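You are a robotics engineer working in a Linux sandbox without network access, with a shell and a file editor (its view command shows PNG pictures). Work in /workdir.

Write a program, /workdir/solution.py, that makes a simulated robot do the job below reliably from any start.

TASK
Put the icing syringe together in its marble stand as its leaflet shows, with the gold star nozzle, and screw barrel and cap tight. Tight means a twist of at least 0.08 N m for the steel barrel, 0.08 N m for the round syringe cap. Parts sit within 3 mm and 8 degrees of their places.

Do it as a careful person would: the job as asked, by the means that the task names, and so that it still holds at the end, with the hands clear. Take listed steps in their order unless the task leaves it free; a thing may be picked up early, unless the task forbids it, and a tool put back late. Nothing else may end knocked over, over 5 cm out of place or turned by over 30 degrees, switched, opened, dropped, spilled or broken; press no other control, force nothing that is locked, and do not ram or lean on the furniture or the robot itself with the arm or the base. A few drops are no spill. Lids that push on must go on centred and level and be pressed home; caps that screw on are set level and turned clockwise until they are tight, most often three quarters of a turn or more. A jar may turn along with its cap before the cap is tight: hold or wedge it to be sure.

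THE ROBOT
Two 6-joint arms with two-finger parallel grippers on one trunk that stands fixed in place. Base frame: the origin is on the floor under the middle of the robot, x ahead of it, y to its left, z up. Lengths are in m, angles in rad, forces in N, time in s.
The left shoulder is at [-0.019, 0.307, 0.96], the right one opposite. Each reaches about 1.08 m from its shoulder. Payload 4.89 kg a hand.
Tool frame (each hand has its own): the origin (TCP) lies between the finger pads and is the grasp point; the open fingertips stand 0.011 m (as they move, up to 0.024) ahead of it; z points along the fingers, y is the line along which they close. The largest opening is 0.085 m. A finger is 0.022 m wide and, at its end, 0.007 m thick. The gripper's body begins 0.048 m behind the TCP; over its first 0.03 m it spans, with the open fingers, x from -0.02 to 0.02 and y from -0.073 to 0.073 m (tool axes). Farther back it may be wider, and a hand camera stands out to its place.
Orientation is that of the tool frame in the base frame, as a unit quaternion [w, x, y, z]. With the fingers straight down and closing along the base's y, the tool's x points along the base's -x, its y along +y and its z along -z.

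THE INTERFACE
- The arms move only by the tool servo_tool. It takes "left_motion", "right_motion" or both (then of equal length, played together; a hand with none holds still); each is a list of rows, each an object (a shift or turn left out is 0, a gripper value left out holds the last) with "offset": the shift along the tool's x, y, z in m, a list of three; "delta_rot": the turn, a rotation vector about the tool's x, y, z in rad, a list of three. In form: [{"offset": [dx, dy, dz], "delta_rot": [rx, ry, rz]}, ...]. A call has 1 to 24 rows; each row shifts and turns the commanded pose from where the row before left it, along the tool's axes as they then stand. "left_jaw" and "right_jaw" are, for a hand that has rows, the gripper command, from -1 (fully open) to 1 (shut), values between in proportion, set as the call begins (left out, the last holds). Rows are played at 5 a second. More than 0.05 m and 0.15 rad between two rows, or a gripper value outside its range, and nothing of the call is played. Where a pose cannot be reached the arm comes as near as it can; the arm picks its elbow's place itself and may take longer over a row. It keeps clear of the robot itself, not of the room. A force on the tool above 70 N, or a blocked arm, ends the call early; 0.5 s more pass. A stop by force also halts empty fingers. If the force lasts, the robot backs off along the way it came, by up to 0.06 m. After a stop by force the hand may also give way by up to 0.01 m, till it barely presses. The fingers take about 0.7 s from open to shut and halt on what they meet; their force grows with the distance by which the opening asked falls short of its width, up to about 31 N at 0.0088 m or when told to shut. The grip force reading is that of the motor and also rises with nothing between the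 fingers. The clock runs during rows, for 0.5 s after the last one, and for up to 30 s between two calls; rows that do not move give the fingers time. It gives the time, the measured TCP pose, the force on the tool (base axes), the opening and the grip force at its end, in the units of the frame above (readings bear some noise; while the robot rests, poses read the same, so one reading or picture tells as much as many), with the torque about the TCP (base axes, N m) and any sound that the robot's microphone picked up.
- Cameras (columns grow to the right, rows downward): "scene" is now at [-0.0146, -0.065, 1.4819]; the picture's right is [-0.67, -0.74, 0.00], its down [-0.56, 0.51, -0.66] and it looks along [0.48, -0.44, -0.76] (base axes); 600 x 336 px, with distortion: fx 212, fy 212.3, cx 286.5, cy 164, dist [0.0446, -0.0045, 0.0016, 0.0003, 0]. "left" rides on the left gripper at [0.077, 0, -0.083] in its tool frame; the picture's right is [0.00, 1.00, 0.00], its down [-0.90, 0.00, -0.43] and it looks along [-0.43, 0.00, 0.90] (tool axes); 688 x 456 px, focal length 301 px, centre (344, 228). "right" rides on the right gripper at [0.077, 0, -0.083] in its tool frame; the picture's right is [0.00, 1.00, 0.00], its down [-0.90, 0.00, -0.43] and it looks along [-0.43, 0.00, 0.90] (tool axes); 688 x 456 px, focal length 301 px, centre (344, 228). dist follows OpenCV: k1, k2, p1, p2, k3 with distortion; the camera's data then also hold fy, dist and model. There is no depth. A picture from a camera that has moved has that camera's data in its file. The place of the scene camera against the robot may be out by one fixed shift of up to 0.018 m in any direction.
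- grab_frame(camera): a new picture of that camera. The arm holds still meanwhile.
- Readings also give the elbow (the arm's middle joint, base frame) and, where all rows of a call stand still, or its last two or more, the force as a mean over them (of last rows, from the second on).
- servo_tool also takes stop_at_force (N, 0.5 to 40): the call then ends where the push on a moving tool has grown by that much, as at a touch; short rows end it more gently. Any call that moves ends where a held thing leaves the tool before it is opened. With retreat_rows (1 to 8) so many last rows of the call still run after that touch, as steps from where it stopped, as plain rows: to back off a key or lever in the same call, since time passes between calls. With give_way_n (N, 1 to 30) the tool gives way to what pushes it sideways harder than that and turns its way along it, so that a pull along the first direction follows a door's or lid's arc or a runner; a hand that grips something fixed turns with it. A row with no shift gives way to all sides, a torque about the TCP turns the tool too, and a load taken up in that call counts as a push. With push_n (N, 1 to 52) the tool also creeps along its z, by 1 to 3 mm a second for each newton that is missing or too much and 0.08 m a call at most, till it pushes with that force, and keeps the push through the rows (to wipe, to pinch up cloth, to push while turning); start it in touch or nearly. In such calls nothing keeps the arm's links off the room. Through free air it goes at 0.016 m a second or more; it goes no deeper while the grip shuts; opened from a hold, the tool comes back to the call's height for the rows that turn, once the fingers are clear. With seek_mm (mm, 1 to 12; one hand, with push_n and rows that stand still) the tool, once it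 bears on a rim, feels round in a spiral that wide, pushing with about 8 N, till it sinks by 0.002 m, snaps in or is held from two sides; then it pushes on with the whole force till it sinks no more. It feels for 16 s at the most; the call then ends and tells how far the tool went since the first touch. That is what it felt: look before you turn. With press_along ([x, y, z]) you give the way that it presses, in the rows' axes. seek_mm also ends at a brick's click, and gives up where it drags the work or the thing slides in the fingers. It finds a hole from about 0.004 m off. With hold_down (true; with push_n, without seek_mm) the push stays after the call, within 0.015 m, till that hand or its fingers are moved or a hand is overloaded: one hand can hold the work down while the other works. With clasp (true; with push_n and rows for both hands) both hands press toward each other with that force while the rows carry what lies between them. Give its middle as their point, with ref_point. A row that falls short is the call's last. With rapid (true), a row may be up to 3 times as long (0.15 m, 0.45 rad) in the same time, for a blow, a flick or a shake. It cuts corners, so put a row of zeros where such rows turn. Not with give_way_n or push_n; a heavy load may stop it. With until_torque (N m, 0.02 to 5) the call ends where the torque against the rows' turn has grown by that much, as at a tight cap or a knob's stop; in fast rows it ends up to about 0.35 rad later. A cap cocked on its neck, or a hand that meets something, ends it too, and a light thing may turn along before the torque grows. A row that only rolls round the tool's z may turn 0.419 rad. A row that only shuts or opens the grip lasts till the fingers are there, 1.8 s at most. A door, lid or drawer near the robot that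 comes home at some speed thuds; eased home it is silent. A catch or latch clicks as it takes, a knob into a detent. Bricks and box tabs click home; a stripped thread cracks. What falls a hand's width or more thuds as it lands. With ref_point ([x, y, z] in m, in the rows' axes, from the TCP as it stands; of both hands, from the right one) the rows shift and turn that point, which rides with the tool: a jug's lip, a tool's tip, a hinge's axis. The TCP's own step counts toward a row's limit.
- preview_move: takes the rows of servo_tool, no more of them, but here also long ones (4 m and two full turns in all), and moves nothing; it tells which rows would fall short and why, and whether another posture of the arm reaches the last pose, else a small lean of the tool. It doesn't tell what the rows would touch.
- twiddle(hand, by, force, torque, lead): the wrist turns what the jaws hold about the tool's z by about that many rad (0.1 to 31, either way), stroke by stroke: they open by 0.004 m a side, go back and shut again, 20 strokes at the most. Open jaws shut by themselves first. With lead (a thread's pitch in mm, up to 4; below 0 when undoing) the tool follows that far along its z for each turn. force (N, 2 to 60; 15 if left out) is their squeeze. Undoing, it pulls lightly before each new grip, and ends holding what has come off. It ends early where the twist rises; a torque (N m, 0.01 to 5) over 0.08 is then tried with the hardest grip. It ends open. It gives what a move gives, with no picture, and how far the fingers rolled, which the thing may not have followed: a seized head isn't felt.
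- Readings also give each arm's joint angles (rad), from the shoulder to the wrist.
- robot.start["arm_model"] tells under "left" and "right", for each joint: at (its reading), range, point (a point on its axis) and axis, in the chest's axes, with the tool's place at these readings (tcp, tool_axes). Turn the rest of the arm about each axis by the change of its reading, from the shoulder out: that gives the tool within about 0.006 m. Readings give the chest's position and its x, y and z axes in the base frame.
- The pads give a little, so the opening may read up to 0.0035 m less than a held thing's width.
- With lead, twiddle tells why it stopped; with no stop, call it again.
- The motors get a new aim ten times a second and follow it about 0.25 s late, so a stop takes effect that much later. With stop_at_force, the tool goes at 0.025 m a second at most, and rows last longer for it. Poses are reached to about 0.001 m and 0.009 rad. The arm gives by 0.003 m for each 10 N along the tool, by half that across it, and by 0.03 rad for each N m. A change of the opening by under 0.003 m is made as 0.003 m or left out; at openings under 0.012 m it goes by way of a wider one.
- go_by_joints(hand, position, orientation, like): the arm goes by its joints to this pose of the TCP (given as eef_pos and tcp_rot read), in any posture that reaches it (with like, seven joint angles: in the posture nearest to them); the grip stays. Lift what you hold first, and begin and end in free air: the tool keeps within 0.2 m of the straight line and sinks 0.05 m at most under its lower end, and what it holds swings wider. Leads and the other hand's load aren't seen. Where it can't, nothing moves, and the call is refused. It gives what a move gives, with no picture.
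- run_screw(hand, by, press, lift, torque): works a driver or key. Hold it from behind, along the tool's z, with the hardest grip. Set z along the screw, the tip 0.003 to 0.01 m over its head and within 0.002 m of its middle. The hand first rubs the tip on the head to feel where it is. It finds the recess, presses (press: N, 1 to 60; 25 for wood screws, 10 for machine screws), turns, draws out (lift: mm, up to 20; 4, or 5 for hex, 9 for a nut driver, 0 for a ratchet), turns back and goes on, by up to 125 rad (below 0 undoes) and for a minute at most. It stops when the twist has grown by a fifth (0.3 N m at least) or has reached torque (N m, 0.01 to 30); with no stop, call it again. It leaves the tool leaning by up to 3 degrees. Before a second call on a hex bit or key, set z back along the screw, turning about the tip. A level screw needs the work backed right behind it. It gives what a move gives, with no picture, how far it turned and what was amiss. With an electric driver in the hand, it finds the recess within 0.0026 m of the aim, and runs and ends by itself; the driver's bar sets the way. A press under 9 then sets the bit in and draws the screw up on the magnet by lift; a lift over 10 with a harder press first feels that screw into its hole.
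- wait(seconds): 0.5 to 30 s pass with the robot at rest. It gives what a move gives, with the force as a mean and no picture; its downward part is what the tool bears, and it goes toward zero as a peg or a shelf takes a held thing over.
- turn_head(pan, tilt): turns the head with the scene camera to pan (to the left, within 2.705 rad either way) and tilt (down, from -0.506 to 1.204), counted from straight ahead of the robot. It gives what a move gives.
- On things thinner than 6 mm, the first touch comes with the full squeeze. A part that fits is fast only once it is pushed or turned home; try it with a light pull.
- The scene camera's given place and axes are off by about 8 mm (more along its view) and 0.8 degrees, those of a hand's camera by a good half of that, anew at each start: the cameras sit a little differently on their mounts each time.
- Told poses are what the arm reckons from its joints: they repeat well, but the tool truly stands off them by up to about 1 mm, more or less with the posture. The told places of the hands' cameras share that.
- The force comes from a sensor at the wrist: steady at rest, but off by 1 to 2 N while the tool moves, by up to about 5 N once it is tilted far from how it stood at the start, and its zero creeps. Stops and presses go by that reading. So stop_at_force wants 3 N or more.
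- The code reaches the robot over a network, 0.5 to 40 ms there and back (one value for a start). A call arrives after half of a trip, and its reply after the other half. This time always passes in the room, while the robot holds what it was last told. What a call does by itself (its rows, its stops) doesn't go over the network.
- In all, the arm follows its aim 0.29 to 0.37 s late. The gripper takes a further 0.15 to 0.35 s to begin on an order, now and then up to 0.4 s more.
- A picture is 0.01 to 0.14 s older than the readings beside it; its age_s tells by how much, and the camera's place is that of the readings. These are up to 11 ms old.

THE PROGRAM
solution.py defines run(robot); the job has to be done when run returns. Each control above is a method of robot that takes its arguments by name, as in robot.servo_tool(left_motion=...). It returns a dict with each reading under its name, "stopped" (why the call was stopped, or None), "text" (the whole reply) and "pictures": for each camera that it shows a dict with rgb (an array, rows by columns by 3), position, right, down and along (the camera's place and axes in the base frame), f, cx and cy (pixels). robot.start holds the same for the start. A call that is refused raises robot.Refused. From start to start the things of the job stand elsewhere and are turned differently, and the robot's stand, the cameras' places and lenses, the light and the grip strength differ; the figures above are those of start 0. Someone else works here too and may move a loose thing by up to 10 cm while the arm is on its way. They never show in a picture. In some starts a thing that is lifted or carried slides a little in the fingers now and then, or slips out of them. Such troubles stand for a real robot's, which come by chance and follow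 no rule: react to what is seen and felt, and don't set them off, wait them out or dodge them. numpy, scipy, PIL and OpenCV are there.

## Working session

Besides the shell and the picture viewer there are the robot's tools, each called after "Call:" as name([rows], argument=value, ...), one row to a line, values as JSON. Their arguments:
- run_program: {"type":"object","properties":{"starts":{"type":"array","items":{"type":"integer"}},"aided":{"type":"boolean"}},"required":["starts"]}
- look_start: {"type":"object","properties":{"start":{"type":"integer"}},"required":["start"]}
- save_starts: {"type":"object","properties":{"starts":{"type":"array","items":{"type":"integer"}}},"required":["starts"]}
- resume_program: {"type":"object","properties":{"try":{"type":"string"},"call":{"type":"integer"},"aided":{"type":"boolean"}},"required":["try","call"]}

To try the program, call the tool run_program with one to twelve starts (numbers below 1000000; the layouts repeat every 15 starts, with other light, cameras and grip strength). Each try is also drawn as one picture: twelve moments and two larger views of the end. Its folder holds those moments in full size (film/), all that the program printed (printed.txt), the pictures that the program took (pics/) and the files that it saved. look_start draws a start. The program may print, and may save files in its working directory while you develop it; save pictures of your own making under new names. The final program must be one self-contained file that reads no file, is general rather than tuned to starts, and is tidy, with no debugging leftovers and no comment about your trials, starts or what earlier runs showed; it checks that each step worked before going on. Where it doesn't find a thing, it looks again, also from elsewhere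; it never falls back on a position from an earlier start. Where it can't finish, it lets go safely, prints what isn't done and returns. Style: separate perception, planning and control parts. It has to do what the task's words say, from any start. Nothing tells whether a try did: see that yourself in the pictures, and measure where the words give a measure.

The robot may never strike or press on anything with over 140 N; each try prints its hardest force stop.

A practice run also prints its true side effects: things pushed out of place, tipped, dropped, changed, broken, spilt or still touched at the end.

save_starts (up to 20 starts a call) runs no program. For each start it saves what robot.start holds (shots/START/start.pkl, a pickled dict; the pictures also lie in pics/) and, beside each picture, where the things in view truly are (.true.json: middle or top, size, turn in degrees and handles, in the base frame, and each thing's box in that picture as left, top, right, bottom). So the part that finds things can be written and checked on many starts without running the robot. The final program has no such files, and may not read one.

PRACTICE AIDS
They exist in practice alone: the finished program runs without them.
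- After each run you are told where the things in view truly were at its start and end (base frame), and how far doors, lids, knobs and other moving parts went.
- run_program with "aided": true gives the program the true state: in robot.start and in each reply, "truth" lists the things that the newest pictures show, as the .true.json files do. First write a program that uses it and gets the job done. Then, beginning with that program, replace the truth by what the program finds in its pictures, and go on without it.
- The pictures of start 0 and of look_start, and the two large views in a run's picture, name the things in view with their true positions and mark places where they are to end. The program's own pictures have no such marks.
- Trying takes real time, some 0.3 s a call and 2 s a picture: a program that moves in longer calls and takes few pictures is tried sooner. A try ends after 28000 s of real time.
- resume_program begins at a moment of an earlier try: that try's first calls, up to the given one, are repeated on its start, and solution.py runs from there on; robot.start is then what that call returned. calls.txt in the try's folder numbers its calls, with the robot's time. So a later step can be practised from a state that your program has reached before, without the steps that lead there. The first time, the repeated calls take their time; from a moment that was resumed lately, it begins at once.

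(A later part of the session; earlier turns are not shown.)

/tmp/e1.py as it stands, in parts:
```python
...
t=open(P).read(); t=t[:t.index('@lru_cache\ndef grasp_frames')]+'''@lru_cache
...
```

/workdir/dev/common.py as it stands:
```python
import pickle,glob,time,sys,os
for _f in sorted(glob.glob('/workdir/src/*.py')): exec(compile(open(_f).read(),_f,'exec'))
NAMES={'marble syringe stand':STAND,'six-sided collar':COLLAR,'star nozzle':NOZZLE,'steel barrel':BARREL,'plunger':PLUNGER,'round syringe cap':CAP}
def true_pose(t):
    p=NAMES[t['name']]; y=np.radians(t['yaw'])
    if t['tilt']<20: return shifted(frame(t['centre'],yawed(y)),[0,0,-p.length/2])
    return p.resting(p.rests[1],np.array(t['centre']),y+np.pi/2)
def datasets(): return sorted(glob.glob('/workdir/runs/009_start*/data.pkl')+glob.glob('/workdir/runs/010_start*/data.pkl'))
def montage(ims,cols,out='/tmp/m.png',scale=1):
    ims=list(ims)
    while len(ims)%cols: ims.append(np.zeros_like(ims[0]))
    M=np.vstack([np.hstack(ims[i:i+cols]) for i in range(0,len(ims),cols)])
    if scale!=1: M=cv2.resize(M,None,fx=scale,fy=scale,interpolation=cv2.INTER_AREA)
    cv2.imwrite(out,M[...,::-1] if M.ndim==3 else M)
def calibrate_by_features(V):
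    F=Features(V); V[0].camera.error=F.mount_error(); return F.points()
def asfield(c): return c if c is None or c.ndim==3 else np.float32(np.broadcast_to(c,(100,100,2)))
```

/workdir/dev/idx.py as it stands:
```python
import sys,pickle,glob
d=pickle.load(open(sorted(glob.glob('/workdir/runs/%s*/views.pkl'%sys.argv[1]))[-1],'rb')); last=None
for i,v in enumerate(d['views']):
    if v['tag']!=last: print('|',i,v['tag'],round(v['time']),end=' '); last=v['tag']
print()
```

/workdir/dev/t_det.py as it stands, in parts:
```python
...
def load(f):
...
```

```bash
cd /workdir; cat src/40_planning.py
```

```text
# ======================================================================================
# PLANNING: free space, paths, viewpoints and grasps
# ======================================================================================

APPROACH = 0.07
HOVER = 0.012
LEANS = np.radians(np.arange(-180, 180, 15))
STROKE_STEP = 0.1
SURVEY_Z = 1.05
# ahead of and to the left of the work's centre, then yaw and pitch, as seen from the arm's base
SURVEY = [(0, 0, -2.4, -0.45), (-0.03, 0.14, -1.7, -0.1), (-0.22, 0.18, -0.8, 0.3), (-0.12, 0, 0, 0),
          (-0.2, 0, 0, 0.45), (-0.2, -0.2, 0.8, 0.25), (-0.03, -0.14, 1.7, -0.1), (0, 0, 2.5, -0.4)]


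def backed(tools, distance):
    return shifted(tools, -distance * tools[..., :3, 2])


@lru_cache
def hand_points(gap):
    """Points on the hand, with the room that each needs beside it and under it."""
    rows = []
    for number, (low, high) in enumerate(gripper_boxes(gap)):
        pad = number in PAD_BOXES
        counts = np.ceil((high - low) / (0.0115 if pad else 0.02)).astype(int)
        lattice = np.indices(counts + 1).reshape(3, -1).T
        lattice = lattice[np.any((lattice == 0) | (lattice == counts), 1)]
        room = (0.001, 0.0015) if pad else (0.005, 0.006)
        rows.append(np.column_stack([low + (high - low) * lattice / counts, np.tile(room, (len(lattice), 1))]))
    return np.concatenate(rows)


def load_points(part, in_hand):
    points = carry(in_hand, part.faces[::3, 0])
    return np.column_stack([points, np.full((len(points), 2), 0.003)])


class Terrain:
    """The room that the things on the table leave, as if the named parts were not there."""
    LAYER = 0.004

    def __init__(self, scene, *without):
        self.grid = scene.grid.finer(2)
        self.heights = height_map(scene.grid, scene.clutter, scene.others(*without))
        self.bare, self.inland = (scene.grid.at(values, self.grid.points) for values in (scene.bare, scene.inland))
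        levels = np.arange(TABLE_Z + self.LAYER, self.heights.max() + 2 * self.LAYER, self.LAYER)
        self.distances = self.grid.step * np.minimum(
            [cv2.distanceTransform(np.uint8(self.heights < level), cv2.DIST_L2, 5) - 0.5 for level in levels], 100)

    def room(self, points, beside, under):
        """How much nearer things could be to each point, sideways; negative where they touch."""
        i, j = np.moveaxis(self.grid.cells(points), -1, 0)
        lowest = points[..., 2] - under
        layers = np.clip(((lowest - TABLE_Z) / self.LAYER).astype(int), 0, len(self.distances) - 1)
        return np.where(lowest < self.heights[i, j], -1, self.distances[layers, i, j] - beside)

    def clearance(self, kinematics, tools, points):
        """The least room round the arm and the given points of the hand, at each tool frame."""
        joints, allowed, links = kinematics.solve(tools)
        chain = np.concatenate([links, backed(tools, 0.18)[:, None, :3, 3]], 1)
        arm = np.concatenate([chain[:, :-1] + share * np.diff(chain, axis=1) for share in (0.25, 0.5, 0.75, 1)], 1)
        allowed &= np.linalg.norm((chain[:, 1:] - kinematics.base)[..., :2], axis=-1).min(1) > 0.24
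        least = np.where(allowed, self.room(arm, 0.06, 0.085).min(1), -1)
        free = least >= 0
        least[free] = np.minimum(least[free], self.room(carry(tools[free], points[:, :3]), *points[:, 3:].T).min(1))
        return least


def routes(kinematics, terrain, start, goal, points, air, is_wanted=None):
    """Free ways between two tool frames, as lists of corners; the lowest ways come first."""
    def is_free(corners, drop, room):
        path = kinematics.path(corners)
        smooth = np.abs(np.diff(kinematics.solve(path)[0], axis=0)).max() < 0.35
        return smooth and terrain.clearance(kinematics, path[1:], points + [0, 0, 0, 0, drop]).min() >= room

    def raised(tool, level, inward):
        homeward = unit((kinematics.base - tool[:3, 3]) * [1, 1, 0])
        return shifted(tool, max(level - tool[2, 3], 0) * UP + inward * homeward)

    def upright(tool):
        return frame(tool[:3, 3], tool_rotation(tool_angles(tool[:3, :3])[0]))

    for caution in (1, 0.4):
        for rise, inward, level_hand in itertools.product(
                (0, 0.015, 0.03, 0.05, 0.075, 0.1, 0.13, 0.17, 0.22, 0.28), (0, 0.06, 0.13, -0.08), (False, True)):
            first, last = (raised(tool, min(start[2, 3], goal[2, 3]) + rise, inward) for tool in (start, goal))
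            middle = [first, upright(first), upright(last), last] if level_hand else [first, last]
            whole = [start, *middle, goal]
            if is_wanted and not is_wanted(whole):
                continue
            if is_free(middle, caution * air, caution * 0.015) and is_free(whole, 0, 0):
                yield whole[1:]


def frames_aloft(kinematics, tool):
    """Frames in reach with the fingers down, high over the tool."""
    inward, rotation = unit((kinematics.base - tool[:3, 3]) * [1, 1, 0]), tool_rotation(tool_angles(tool[:3, :3])[0])
    goals = frame([*tool[:2, 3], SURVEY_Z] + np.outer([0, 0.06, 0.12, 0.2, -0.08], inward), rotation)
    return goals[kinematics.solve(goals)[1]]


def survey_frames(kinematics, centre):
    """For each side of the survey, a few frames from which to look down on this point, the best first."""
    bearing, empty = np.arctan2(*(centre - kinematics.base[:2])[::-1]), Terrain(Scene(centre))
    shifts = np.outer(sorted(np.arange(-0.3, 0.2, 0.02), key=abs), [1, 0, 0])
    for ahead, left, yaw, pitch in SURVEY:
        places = [*centre, SURVEY_Z] + ([ahead, left, 0] + shifts) @ yawed(bearing).T
        goals = frame(places, tool_rotation(bearing + yaw, 0, pitch))
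        yield goals[empty.clearance(kinematics, goals, hand_points(FULL_GAP)) > 0][:9:3]


def awkwardness(kinematics, tools):
    """A cost for leaning hands, a stretched arm and a wrist near its limits."""
    joints = kinematics.solve(tools)[0]
    lean = np.arccos(np.clip(-tools[..., 2, 2], -1, 1))
    return (0.5 * lean + 0.5 * lean ** 2 + 2 * np.abs(tools[..., 2, 1]) + ramp(joints[..., 2], 0.65, 0.3)
            + ramp(np.abs(joints[..., 4] - np.pi / 2), 0.8, 1.2) + 0.03 * (joints[..., 5] - joints[..., 0]) ** 2)


def viewpoints(arm, terrain, gap, target, directions, distances):
    """Free tool frames from which the camera sees the target well, the handiest first."""
    rolls = np.radians(np.arange(0, 360, 20))
    direction, distance, roll = (axis.ravel() for axis in np.meshgrid(np.arange(len(directions)), distances, rolls))
    along = -directions[direction]
    aimed = facing(along) @ yawed(roll) @ turn([-0.15, 0, 0])
    tools = frame(target - distance[:, None] * along, aimed) @ invert(arm.mount)
    sight = target - np.linspace(0.05, 0.15, 11)[:, None] * along[:, None]
    room = terrain.clearance(arm.kinematics, tools, hand_points(gap) + [0, 0, 0, 0, 0.02])
    good = (room > 0.015) & (terrain.room(sight, 0.012, 0).min(1) > 0)
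    cost = awkwardness(arm.kinematics, tools) + 10 * distance + 0.1 * direction
    return tools[good][np.argsort(cost[good])]


@lru_cache
def grasp_frames(part, grip):
    """Tool frames in the part's frame by lean and spin, and at which leans the part fits into the hand."""
    spins = grip.spin + np.arange(0, 2 * np.pi - 0.01, part.spin_period or np.radians(15))
    rolls = grip.endwise * np.copysign(np.pi / 2, LEANS)
    frames = frame(grip.height * UP, tool_rotation(spins, rolls[:, None], LEANS[:, None]))
    frames = frames @ frame([grip.aside, 0, grip.depth - tip_reach(grip.width)])
    points = carry(invert(frames[:, 0]), part.faces[:, 0])[..., None, :]
    boxes = gripper_boxes(grip.width)
    margins = np.where(np.isin(np.arange(len(boxes)), FINGER_BOXES), -0.002, 0.003)[:, None]
    inside = np.all((points > boxes[:, 0] - margins) & (points < boxes[:, 1] + margins), -1)
    repeated = grip.endwise & (np.abs(LEANS + 0.1) > spins[1] - spins[0])  # Endwise, a lean is only a spin.
    return frames, ~inside.any((-1, -2)) & ~repeated


def grip_options(arms, terrain, part, grip, pose, fall, rise):
    """Costs by arm, lean and spin, and the tool's frames, for one grip on the part at a pose."""
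    frames, fits = grasp_frames(part, grip)
    tools, shut, opened = pose @ frames, hand_points(grip.width), hand_points(grip.opening)
    tips = carry(tools, np.concatenate([points[points[:, 2] > 0.01, :3] for points in (shut, opened)]))
    lift = np.maximum(terrain.grid.at(terrain.heights, tips) + 0.002 - tips[..., 2], 0).max(-1)
    possible = fits[:, None] & (tools[..., 2, 2] < 0.01) & (lift <= fall + 0.0004)
    tools = shifted(tools, lift[..., None] * UP)
    costs = np.full((len(arms), *possible.shape), np.inf)
    for cost, arm in zip(costs, arms):
        room = np.where(possible, np.inf, -1)
        for moved, points in ((tools, opened), (backed(tools, APPROACH), opened),
                              (shifted(tools, rise * UP), shut), (backed(tools, APPROACH / 2), opened)):
            free = room > 0.001
            room[free] = np.minimum(room[free], terrain.clearance(arm.kinematics, moved[free], points))
        free = room > 0.001
        cost[free] = awkwardness(arm.kinematics, tools[free]) + 1.5 * ramp(room[free], 0.02, 0) ** 2 + 30 * lift[free]
    return costs + 0.3 * part.grips.index(grip), tools


def grasp_options(arms, terrain, part, pose, fall=0.0, rise=0.03):
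    """Costs by arm, grip, lean and spin, and the tool's frames, for taking or leaving the part at a pose.

    The part may be held up to fall above the pose, and must be free to go straight up by rise.
    """
    if not part.spin_period:
        pose = pose @ frame(rotation=yawed(-np.arctan2(pose[2, 0], pose[2, 1] + 1e-3)))
    costs, tools = zip(*(grip_options(arms, terrain, part, grip, pose, fall, rise) for grip in part.grips))
    return np.stack(costs, 1), np.array(tools)


@dataclass
class Transfer:
    """One carry: the arm and its grip, the tool's frames at both ends, and where the part is left.

    There it is lowered by rise, either into its seat (final), to rest on the table, or to topple.
    """
    arm: object
    part: Part
    grip: Grip
    take: np.ndarray
    leave: np.ndarray
    target: np.ndarray
    rise: float = 0.02
    final: bool = False
    topples: bool = False

    def aim(self, in_hand):
        """The tool's frame that puts the part, as it sits in the hand, on its target."""
        spin = np.arctan2(*(self.target[:3, :3].T @ (self.leave @ in_hand)[:3, 0])[1::-1])
        if self.part.spin_period:
            spin -= wrap(spin, self.part.spin_period)
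        return self.target @ frame(rotation=yawed(spin)) @ invert(in_hand)

    def hover(self, in_hand):
        return shifted(self.aim(in_hand), self.rise * UP)


def spare_poses(terrain, part, around):
    """Ways to leave the part on free table for a change of grip: its pose then, and once it is at rest."""
    grid, spots = terrain.grid, []
    room = np.minimum(terrain.distances[1], grid.step * ndimage.distance_transform_edt(terrain.bare))
    merit = np.minimum(room, 0.09) - 0.15 * np.linalg.norm(grid.points - around[:2], axis=-1)
    for _ in range(3):
        spots.append(grid.points[np.unravel_index(merit.argmax(), merit.shape)])
        merit[np.linalg.norm(grid.points - spots[-1], axis=-1) < 0.1] = -1
    steady = [tilt for tilt in part.rests if part is not NOZZLE or tilt > 0]
    for spot, tilt in itertools.product(spots, {*steady, *part.topples}):
        for yaw in np.arange(0, 2 * np.pi, np.pi / 4) if tilt % 180 else [0.0]:
            pose = part.resting(tilt, spot, yaw)
            if tilt in part.topples:  # A hexagon held by its flats comes down on a corner.
                pose = pose @ frame(rotation=yawed(part.spin_period / 3))
                pose[2, 3] += TABLE_Z - carry(pose, part.faces[:, 0])[:, 2].min()
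            if grid.at(room, carry(pose, part.centres)).min() > 0.02:
                yield pose, part.resting(part.topples[tilt], spot, yaw) if tilt in part.topples else pose


def transfers(arms, scene, terrain, part):
    """First carries that bring the part nearer to its seat, the best first.

    If no one grip suits both ends, the part is laid down on the way, up to three times.
    """
    def ranked(ends, **kind):
        totals = np.array([take_costs[..., None] + costs[..., None, :] + value for _, costs, _, value, _ in ends])
        for choice in zip(*np.unravel_index(np.argsort(totals, None)[:60:3], totals.shape)):
            if np.isfinite(totals[choice]):
                end, arm, grip, lean, first, last = choice
                pose, _, tools, _, topples = ends[end]
                yield Transfer(arms[arm], part, part.grips[grip], take_tools[grip, lean, first],
                               tools[grip, lean, last], pose, topples=topples, **kind)

    take_costs, take_tools = grasp_options(arms, terrain, part, scene.seen[part].pose)
    if np.isinf(take_costs).all():
        return
    seat = scene.seat(part)
    rise = HOVER + scene.top(STAND, *scene.done) - seat[2, 3]
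    seat_costs, seat_tools = grasp_options(arms, terrain, part, seat, part.fall, rise)
    yield from ranked([(seat, seat_costs, seat_tools, 0.0, False)], rise=rise, final=True)
    stops, onward = [], seat_costs.min(-1)
    for pose, rest in spare_poses(terrain, part, (part.middle(seat) + arms[0].kinematics.base * 0.4) / 1.4):
        costs, tools = grasp_options(arms, terrain, part, pose)
        stops.append((pose, costs, tools, costs if rest is pose else grasp_options(arms, terrain, part, rest)[0],
                      rest is not pose))
    for _ in range(3 if stops else 0):
        ends = [(pose, costs, tools, np.min(retake.min(-1) + onward), topples)
                for pose, costs, tools, retake, topples in stops]
        yield from ranked(ends)
        onward = np.min([costs.min(-1) + value for _, costs, _, value, _ in ends], 0)


def carry_route(terrain, transfer, tool, in_hand):
    """The way from the grasp to where the part hangs over its target, or None.

    The part stays over the table and rises on the way, so that it would not fall far.
    """
    def keeps_over_table(corners):
        inland = terrain.grid.at(terrain.inland, part.middle(np.array(corners) @ in_hand))
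        return inland.min() > min(inland[0], inland[-1], 0.15) - 0.015

    part, kinematics, over = transfer.part, transfer.arm.kinematics, transfer.hover(in_hand)
    points = np.concatenate([hand_points(transfer.grip.width), load_points(part, in_hand)])
    lifts = shifted(np.array([tool] * 8), np.linspace(0.015, 0.12, 8)[:, None] * UP)
    lifts = lifts[terrain.clearance(kinematics, lifts, points) >= 0]
    if not len(lifts):
        return None
    back = (part.middle(tool @ in_hand) - part.middle(over @ in_hand)) * [1, 1, 0]
    gate = shifted(over, min(0.07, np.linalg.norm(back)) * unit(back))
    is_level_free = terrain.clearance(kinematics, kinematics.path([gate, over]), points).min() > 0.01
    choices = [(gate, keeps_over_table), (over, keeps_over_table), (over, None)]
    for goal, is_wanted in choices[0 if is_level_free else 1:]:
        for way in routes(kinematics, terrain, lifts[0], goal, points, 0.008, is_wanted):
            return [lifts[0], *way, over] if goal is gate else [lifts[0], *way]
    return None


def stroke_range(kinematics, scene, part):
    """The tool's frames, in clockwise order, through which the hand can turn the seated part."""
    grip, terrain = part.turning_grip, Terrain(scene, part)
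    place = scene.seat(part)[:3, 3] + (grip.height + tip_reach(grip.width) - grip.depth) * UP
    bearing = kinematics.sign * kinematics.solve(frame(place, FINGERS_DOWN))[0][0]
    tools = frame(place, tool_rotation(bearing - np.arange(-2.8, 2.81, STROKE_STEP)))
    free = np.minimum(*(terrain.clearance(kinematics, frames, hand_points(grip.opening))
                        for frames in (tools, backed(tools, APPROACH)))) > 0.003
    labels, count = ndimage.label(free)
    return tools[labels == 1 + np.bincount(labels)[1:].argmax()] if count else tools[:0]


def shoves(arm, scene, part):
    """Pushes with the shut fingers after which a hemmed-in part can be gripped, the best first.

    Each is given by the tool's frames at its start and end.
    """
    def grasp_cost(shift):
        return grasp_options([arm], terrain, part, shifted(pose, shift))[0].min()

    sighting, pose, found = scene.seen[part], scene.seen[part].pose, []
    terrain, with_part = Terrain(scene, part), Terrain(scene)
    core = sighting.middle + 0.75 * (carry(pose, part.centres[::3]) - sighting.middle)
    lengths = np.arange(0.02, 0.121, 0.02)
    inland = ndimage.binary_erosion(ndimage.binary_fill_holes(terrain.bare | (terrain.heights > TABLE_Z)), iterations=6)
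    hand, present = hand_points(0.0), min(grasp_cost(0.0), 10.0)
    for swerve in np.radians(np.arange(0, 360, 15)):
        angle = np.arctan2(pose[1, 2], pose[0, 2]) + swerve
        way = heading(angle)
        moved = core + np.arange(0.005, lengths[-1] + 0.001, 0.005)[:, None, None] * way
        free = np.logical_and.accumulate((terrain.room(moved, 0, -0.004).min(1) > -1)
                                         & terrain.grid.at(inland, moved).all(1))[3::4]
        cost, length = min(((grasp_cost(length * way) + 5 * length, length) for length in lengths[free]),
                           default=(np.inf, 0))
        if cost > present - 0.3:
            continue
        cost += 2 * np.abs(np.sin(swerve)) * np.sin(sighting.tilt)  # It rolls or swings round if pushed across.
        for drop, aside, yaw, pitch in itertools.product(
                (0.7, 0.2), (0, 0.006, -0.006), angle + np.arange(4) * np.pi / 2, (0, 0.35, -0.35, 0.7)):
            tips = [*sighting.middle[:2], core[:, 2].max() - drop * np.ptp(core[:, 2])] + aside * np.cross(UP, way)
            starts = backed(frame(tips - np.arange(0.02, 0.1, 0.003)[:, None] * way, tool_rotation(yaw, 0, pitch)),
                            tip_reach(0.0))
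            for start in starts[with_part.clearance(arm.kinematics, starts, hand) > 0.001][:1]:
                path = shifted(np.array([start] * 8), np.linspace(0, length + 0.004, 8)[:, None] * way)
                if terrain.clearance(arm.kinematics, np.concatenate([path, backed(path, APPROACH)]), hand).min() > 0:
                    found.append((cost + awkwardness(arm.kinematics, start) - drop + 50 * abs(aside), start, path[-1]))
    return [shove[1:] for shove in sorted(found, key=lambda shove: shove[0])]
```

```bash
cd /workdir; awk '$1>=728 && $1<=742' runs/026_start95/log.txt | cut -c1-260; python3 dev/idx.py 026_start95 | tail -80 | head -40; cat dev/debug.py; cat dev/stress.py
```

```text
 731.5 TRANSFER plunger right g4 to t95 [1.0, -5.0, -30.0] [-0.0, -5.0, 0.0]
 731.5 track plunger pick plu 0.78 [0.7, -0.4, -0.5] at [646.7, -473.4]
 735.8   servo 18 stop_  tcp [664.0, -534.8, 785.4] F [2.5, -0.4, -0.8] tw -0.005 q6 -0.24 g 20.4 
 735.8 track plunger pick plu 0.70 [0.4, -1.0, 0.5] at [647.4, -474.0]
 737.4 MISHAP in pick plunger the fingers did not close on the plunger TRUE [0.648, -0.475, 0.754] 94
| 0 find_work  8 | 1 survey  15 | 11 pick collar 67 | 14 survey  92 | 21 pick collar 142 | 22 survey  156 | 30 pick collar 206 | 33 transfer collar 218 | 34 survey  233 | 41 pick collar 276 | 44 transfer collar 288 | 45 inspect collar 302 | 47 pick star nozzle 313 | 50 survey  340 | 58 pick star nozzle 380 | 61 transfer star nozzle 390 | 62 inspect star nozzle 404 | 64 read_barrel  416 | 66 pick barrel 431 | 69 survey  455 | 77 read_barrel  503 | 79 pick barrel 517 | 82 transfer barrel 531 | 83 inspect barrel 553 | 85 screw barrel 569 | 86 inspect barrel 651 | 88 pick plunger 660 | 91 survey  682 | 99 pick plunger 732 | 101 survey  751 | 109 pick plunger 799 | 111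 survey  819 | 119 pick plunger 867 | 121 survey  887 | 129 pick plunger 934 | 131 survey  954 | 139 pick plunger 1006 | 141 survey  1026 | 149 pick plunger 1074 


# ---- development wrapper (not in the final file) ----
import pickle as _pk, time as _tm, traceback as _tb
_NAMES={'marble syringe stand':STAND,'six-sided collar':COLLAR,'star nozzle':NOZZLE,'steel barrel':BARREL,'plunger':PLUNGER,'round syringe cap':CAP}
_LOG=[]; _T={}; _VIEWS=[]; _S={'t':0,'tag':''}
def _l(*a): _LOG.append('%6.1f '%_S['t']+' '.join(str(np.round(x,1).tolist()) if isinstance(x,np.ndarray) else ('%.2f'%x if isinstance(x,float) else str(x)) for x in a))
def _err(s): return (s.middle-_T[s.part]['centre'])*1000 if s.part in _T else ''
class _R:
    def __init__(s,r): s.r=r; s.start=r.start; s.Refused=r.Refused
    def __getattr__(s,n):
        def f(**k):
            g=getattr(s.r,n)(**k)
            for t in g.get('truth') or []:
                if t['name'] in _NAMES: _T[_NAMES[t['name']]]=t
            _S['t']=g.get('time',_S['t'])
            if n=='preview_move' and 'every row is in reach' not in g['text']: _S['pv']=1; _l('PREVIEW',_S['tag'],g['text'][g['text'].find('('):][:90].replace('\n',' '))
            return g
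        return f
def _pn(a): return getattr(getattr(a[0],'part',a[0]),'name','') if a else ''
def _sc(): return _S['job'].scene
def _wrap(cls,name,after):
    old=getattr(cls,name)
    def new(self,*a,**k):
        tag=_S['tag']
        if cls is Job and name not in('travel',): _S['tag']=name+' '+_pn(a)
        try: r=old(self,*a,**k)
        except Mishap as m:
            if not hasattr(m,'l'): m.l=1; _l('MISHAP in',_S['tag'],m,*[x for p in (_sc().to_do[:1] if _sc() else []) if p in _T for x in('TRUE',_T[p]['centre'],_T[p]['tilt'])])
            raise
        except Stuck: raise
        except Exception as m:
            if not hasattr(m,'l'): m.l=1; _l('MISHAP EXC',_tb.format_exc()[-700:])
            raise
        finally: _S['tag']=tag
        try: after(self,r,*a,**k)
        except Exception as m: _l('logerr',name,repr(m))
        return r
    setattr(cls,name,new)
def _servo(s,r,rows,gap=None,**k):
    if k: _l('  servo',len(rows),'+'.join(q[:5] for q in k),'stop' if r else '','tcp',s.tool[:3,3]*1000,'F',s.read('wrist_force'),'tw %.3f'%s.twist,'q6 %.2f'%s.read('joint angles')[-1],'g %.1f'%(s.gap*1000),str(s.reply['stopped'])[30:90] if 'seek_mm' in k else '')
    elif s.holding and len(rows)==1: _l('  step tw %.3f'%s.twist,'q6 %.2f'%s.read('joint angles')[-1],'F',s.read('wrist_force'))
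_wrap(Arm,'servo',_servo)
_wrap(Arm,'grip',lambda s,r,p,w:_l('grip',p.name,'g %.1f'%(s.gap*1000),'F',s.read('wrist_force'),'tw %.3f'%s.twist))
_wrap(Arm,'look',lambda s,v:_VIEWS.append(dict(tag=_S['tag'],pic=dict(v.picture),tool=v.tool,gap=v.gap,side=s.side,error=s.camera.error.copy(),colour=s.camera.table_colour,time=_S['t'],truth=list(_T.values()),seen={p.name:q.pose.copy() for p,q in _sc().seen.items()} if _sc() else {})))
_wrap(Job,'find_work',lambda s,r:_l('centre',s.scene.centre*1000,s.arm.side))
_wrap(Scene,'identify',lambda s,r,v:_l('identify',len(v.views),*[x for q in s.seen.values() for x in('|',q.part.name[-3:],float(q.score),'t%d'%np.degrees(q.tilt)+'L'*(q.spread is LOOSE),_err(q),'T%s'%_T.get(q.part,{}).get('tilt')) if q.score]))
_wrap(Job,'survey',lambda s,r:_l('survey cam',s.arm.camera.error*1000,'stand',_err(s.scene.seen[STAND]),'cpu',_tm.process_time()))
_wrap(Scene,'track',lambda s,r,p,v,*a:_l('track',p.name,_S['tag'][:8],agreement(r,v,s.others(p)),_err(r),'at',r.middle[:2]*1000))
_wrap(Scene,'track_assembly',lambda s,r,v,lim,held=():_l('assembly',_S['tag'][:12],*[x for p in [STAND,*s.done] for x in('|',p.name[-3:],agreement(s.seen[p],v,[q for q in s.others(p) if q.part not in [h.part for h in held]]+list(held)),_err(s.seen[p]))]))
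_wrap(Scene,'sight_in_seat',lambda s,r,p,v:_l('inseat',p.name,len(v),float(r.score),'off',(r.middle-p.middle(s.seat(p)))*1000,'tilt',float(np.degrees(r.tilt)),'err',_err(r),_T.get(p,{}).get('tilt')))
_wrap(Load,'sight',lambda s,r,ih,sl,v:(lambda p:_l('inhand',p.name,float(r.score),'d',(r.middle-p.middle(ih))*1000,'rot',np.degrees(Rotation.from_matrix(r.pose[:3,:3]@ih[:3,:3].T).as_rotvec()),'true',(carry(invert(v.tool),np.array([_T[p]['centre']]))[0]-p.middle(ih))*1000 if p in _T else ''))(s.part))
_wrap(Job,'begin_transfer',lambda s,t,p:t and _l('TRANSFER',p.name,t.arm.side,'g%d'%p.grips.index(t.grip),'final' if t.final else 'to t%d'%round(np.degrees(np.arccos(t.target[2,2]))),np.degrees(tool_angles(t.take[:3,:3])),np.degrees(tool_angles(t.leave[:3,:3]))))
_wrap(Job,'lower',lambda s,r,t,**k:_l('lower',r,'foot-target',((s.arm.tool@s.load.in_hand)[:3,3]-(t.aim(s.load.in_hand)@s.load.in_hand)[:3,3])*1000,'F',s.arm.read('wrist_force')))
_wrap(Job,'read_barrel',lambda s,r:_l('barrel dir',float(s.scene.seen[BARREL].pose[:3,2]@heading(np.radians(_T[BARREL]['yaw']))) if BARREL in _T else ''))
_wrap(Job,'travel',lambda s,r,*a:r or _l('no way'))
_wrap(Job,'shove',lambda s,r,p:_l('SHOVED',p.name))
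_wrap(Scene,'track_askew',lambda s,r,p,v:_l('closer',p.name,float(s.seen[p].score),'t%d'%np.degrees(s.seen[p].tilt),_err(s.seen[p]),_T[p]['tilt']))
for _n in('screw','pick','transfer','inspect','back_off','advance'): _wrap(Job,_n,lambda s,r,*a,_n=_n:_n=='screw' and _l('SCREWED',*r))
_mc=rim_gleam
def rim_gleam(*a):
    r=_mc(*a); _l('gleam end',a[1],r and float(r)); return r
_init=Job.__init__
def _i(s,r): _init(s,r); _S['job']=s
Job.__init__=_i
_run=run
def run(robot):
    try: _run(_R(robot))
    except Exception: print(_tb.format_exc()[-900:])
    _l('END cpu',_tm.process_time(),len(_VIEWS),'pictures')
    open('log.txt','w').write('\n'.join(_LOG)+'\n'); _pk.dump(dict(views=_VIEWS,start=dict(robot.start)),open('views.pkl','wb'))

# ---- forced drops (development only) ----
_rng=None; _dropped=set(); _deliver=Job.deliver
def _dl(self,transfer):
    global _rng
    arm,part=self.arm,self.load.part
    if _rng is None: _rng=np.random.default_rng(int(abs(arm.robot.start['pictures']['right']['rgb'].sum()))%100000)
    if part not in _dropped and transfer.final:
        _dropped.add(part)
        way=carry_route(Terrain(self.scene,part),transfer,arm.tool,self.load.in_hand)
        if way and _rng.random()<_PDROP:
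            path=arm.kinematics.path([arm.tool,*way]); u=_rng.uniform(.25,1); k=max(int(u*(len(path)-1)),2)
            arm.play(path[1:k+1][::-1][::2][::-1]); arm.set_gap(min(arm.gap+.02,.085)); arm.robot.wait(seconds=1.)
            _l('FORCED DROP',part.name,'u %.2f'%u,arm.tool[:3,3]*1000)
            raise Mishap('forced drop of the '+part.name)
    return _deliver(self,transfer)
Job.deliver=_dl
_PDROP=.7
```

```bash
cd /workdir; python3 dev/v.py 026_start95 99 100 110 -o -c 2; python3 - <<'E'
import pickle
d=pickle.load(open('/workdir/runs/026_start95/views.pkl','rb'))
v=d['views'][100]
print(v['tool'].round(4)); print([t for t in v['truth'] if t['name']=='plunger'])
print(v['seen']['plunger'].round(4))
E
grep -n -A3 -B3 " 73[5-8]\." runs/026_start95/calls.txt | cut -c1-300 | head -40
```

```text
[[-0.8658 -0.0131 -0.5002  0.664 ]
 [ 0.0324  0.9961 -0.0823 -0.5348]
 [ 0.4993 -0.0875 -0.862   0.7854]
 [ 0.      0.      0.      1.    ]]
[{'name': 'plunger', 'centre': [0.647, -0.473, 0.753], 'size': [0.037, 0.037, 0.138], 'yaw': -2.0, 'tilt': 95, 'foot_top_z': [0.722, 0.785]}]
[[-0.9999 -0.0013 -0.0153  0.6478]
 [-0.0154  0.0871  0.9961 -0.5421]
 [-0.      0.9962 -0.0872  0.7595]
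 [ 0.      0.      0.      1.    ]]
388-388 731.5 s servo_tool
389-389 731.5 s preview_move
390-390 731.5 s grab_frame
391:391 735.8 s servo_tool
392:392 735.8 s grab_frame
393:393 737.4 s servo_tool
394:394 738.8 s servo_tool
395-395 742.1 s servo_tool
396-396 742.4 s preview_move
397-397 744.8 s servo_tool
```

View /tmp/m.png

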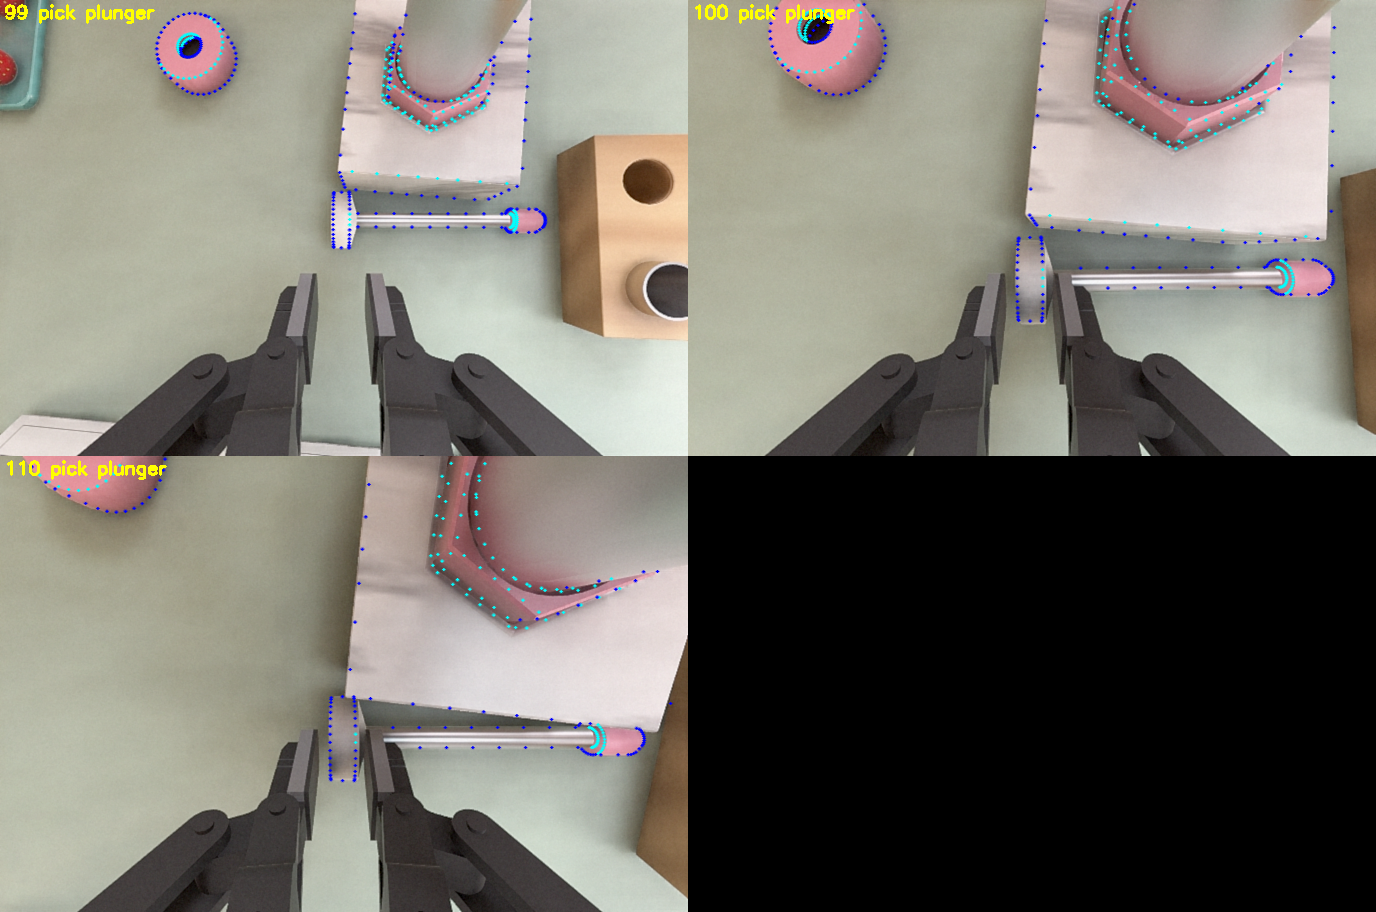

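```bash
cd /workdir; cat > /tmp/p.py <<'E'
import pickle,sys,numpy as np,cv2
d=pickle.load(open('/workdir/runs/026_start95/views.pkl','rb'))
out=[]
for i,(x,y) in ((99,(345,220)),(100,(345,280))):
    im=d['views'][i]['pic']['rgb'][y-50:y+50,x-50:x+50]
    out.append(cv2.resize(im,None,fx=7,fy=7,interpolation=cv2.INTER_CUBIC)[...,::-1])
cv2.imwrite('/tmp/m.png',np.hstack(out))
E
python3 /tmp/p.py; ls runs/026_start95; grep -h "grip plunger" runs/*/log.txt | awk '{print $5}' | sort -n | uniq -c
```

```text
calls.txt
film
film.png
log.txt
pics
printed.txt
solution.py
views.pkl
      4 9.5
      1 9.6
      1 9.7
      1 10.0
      2 15.1
      5 15.2
      5 15.5
     20 15.6
     14 15.7
      4 15.9
      9 16.0
      7 16.1
```

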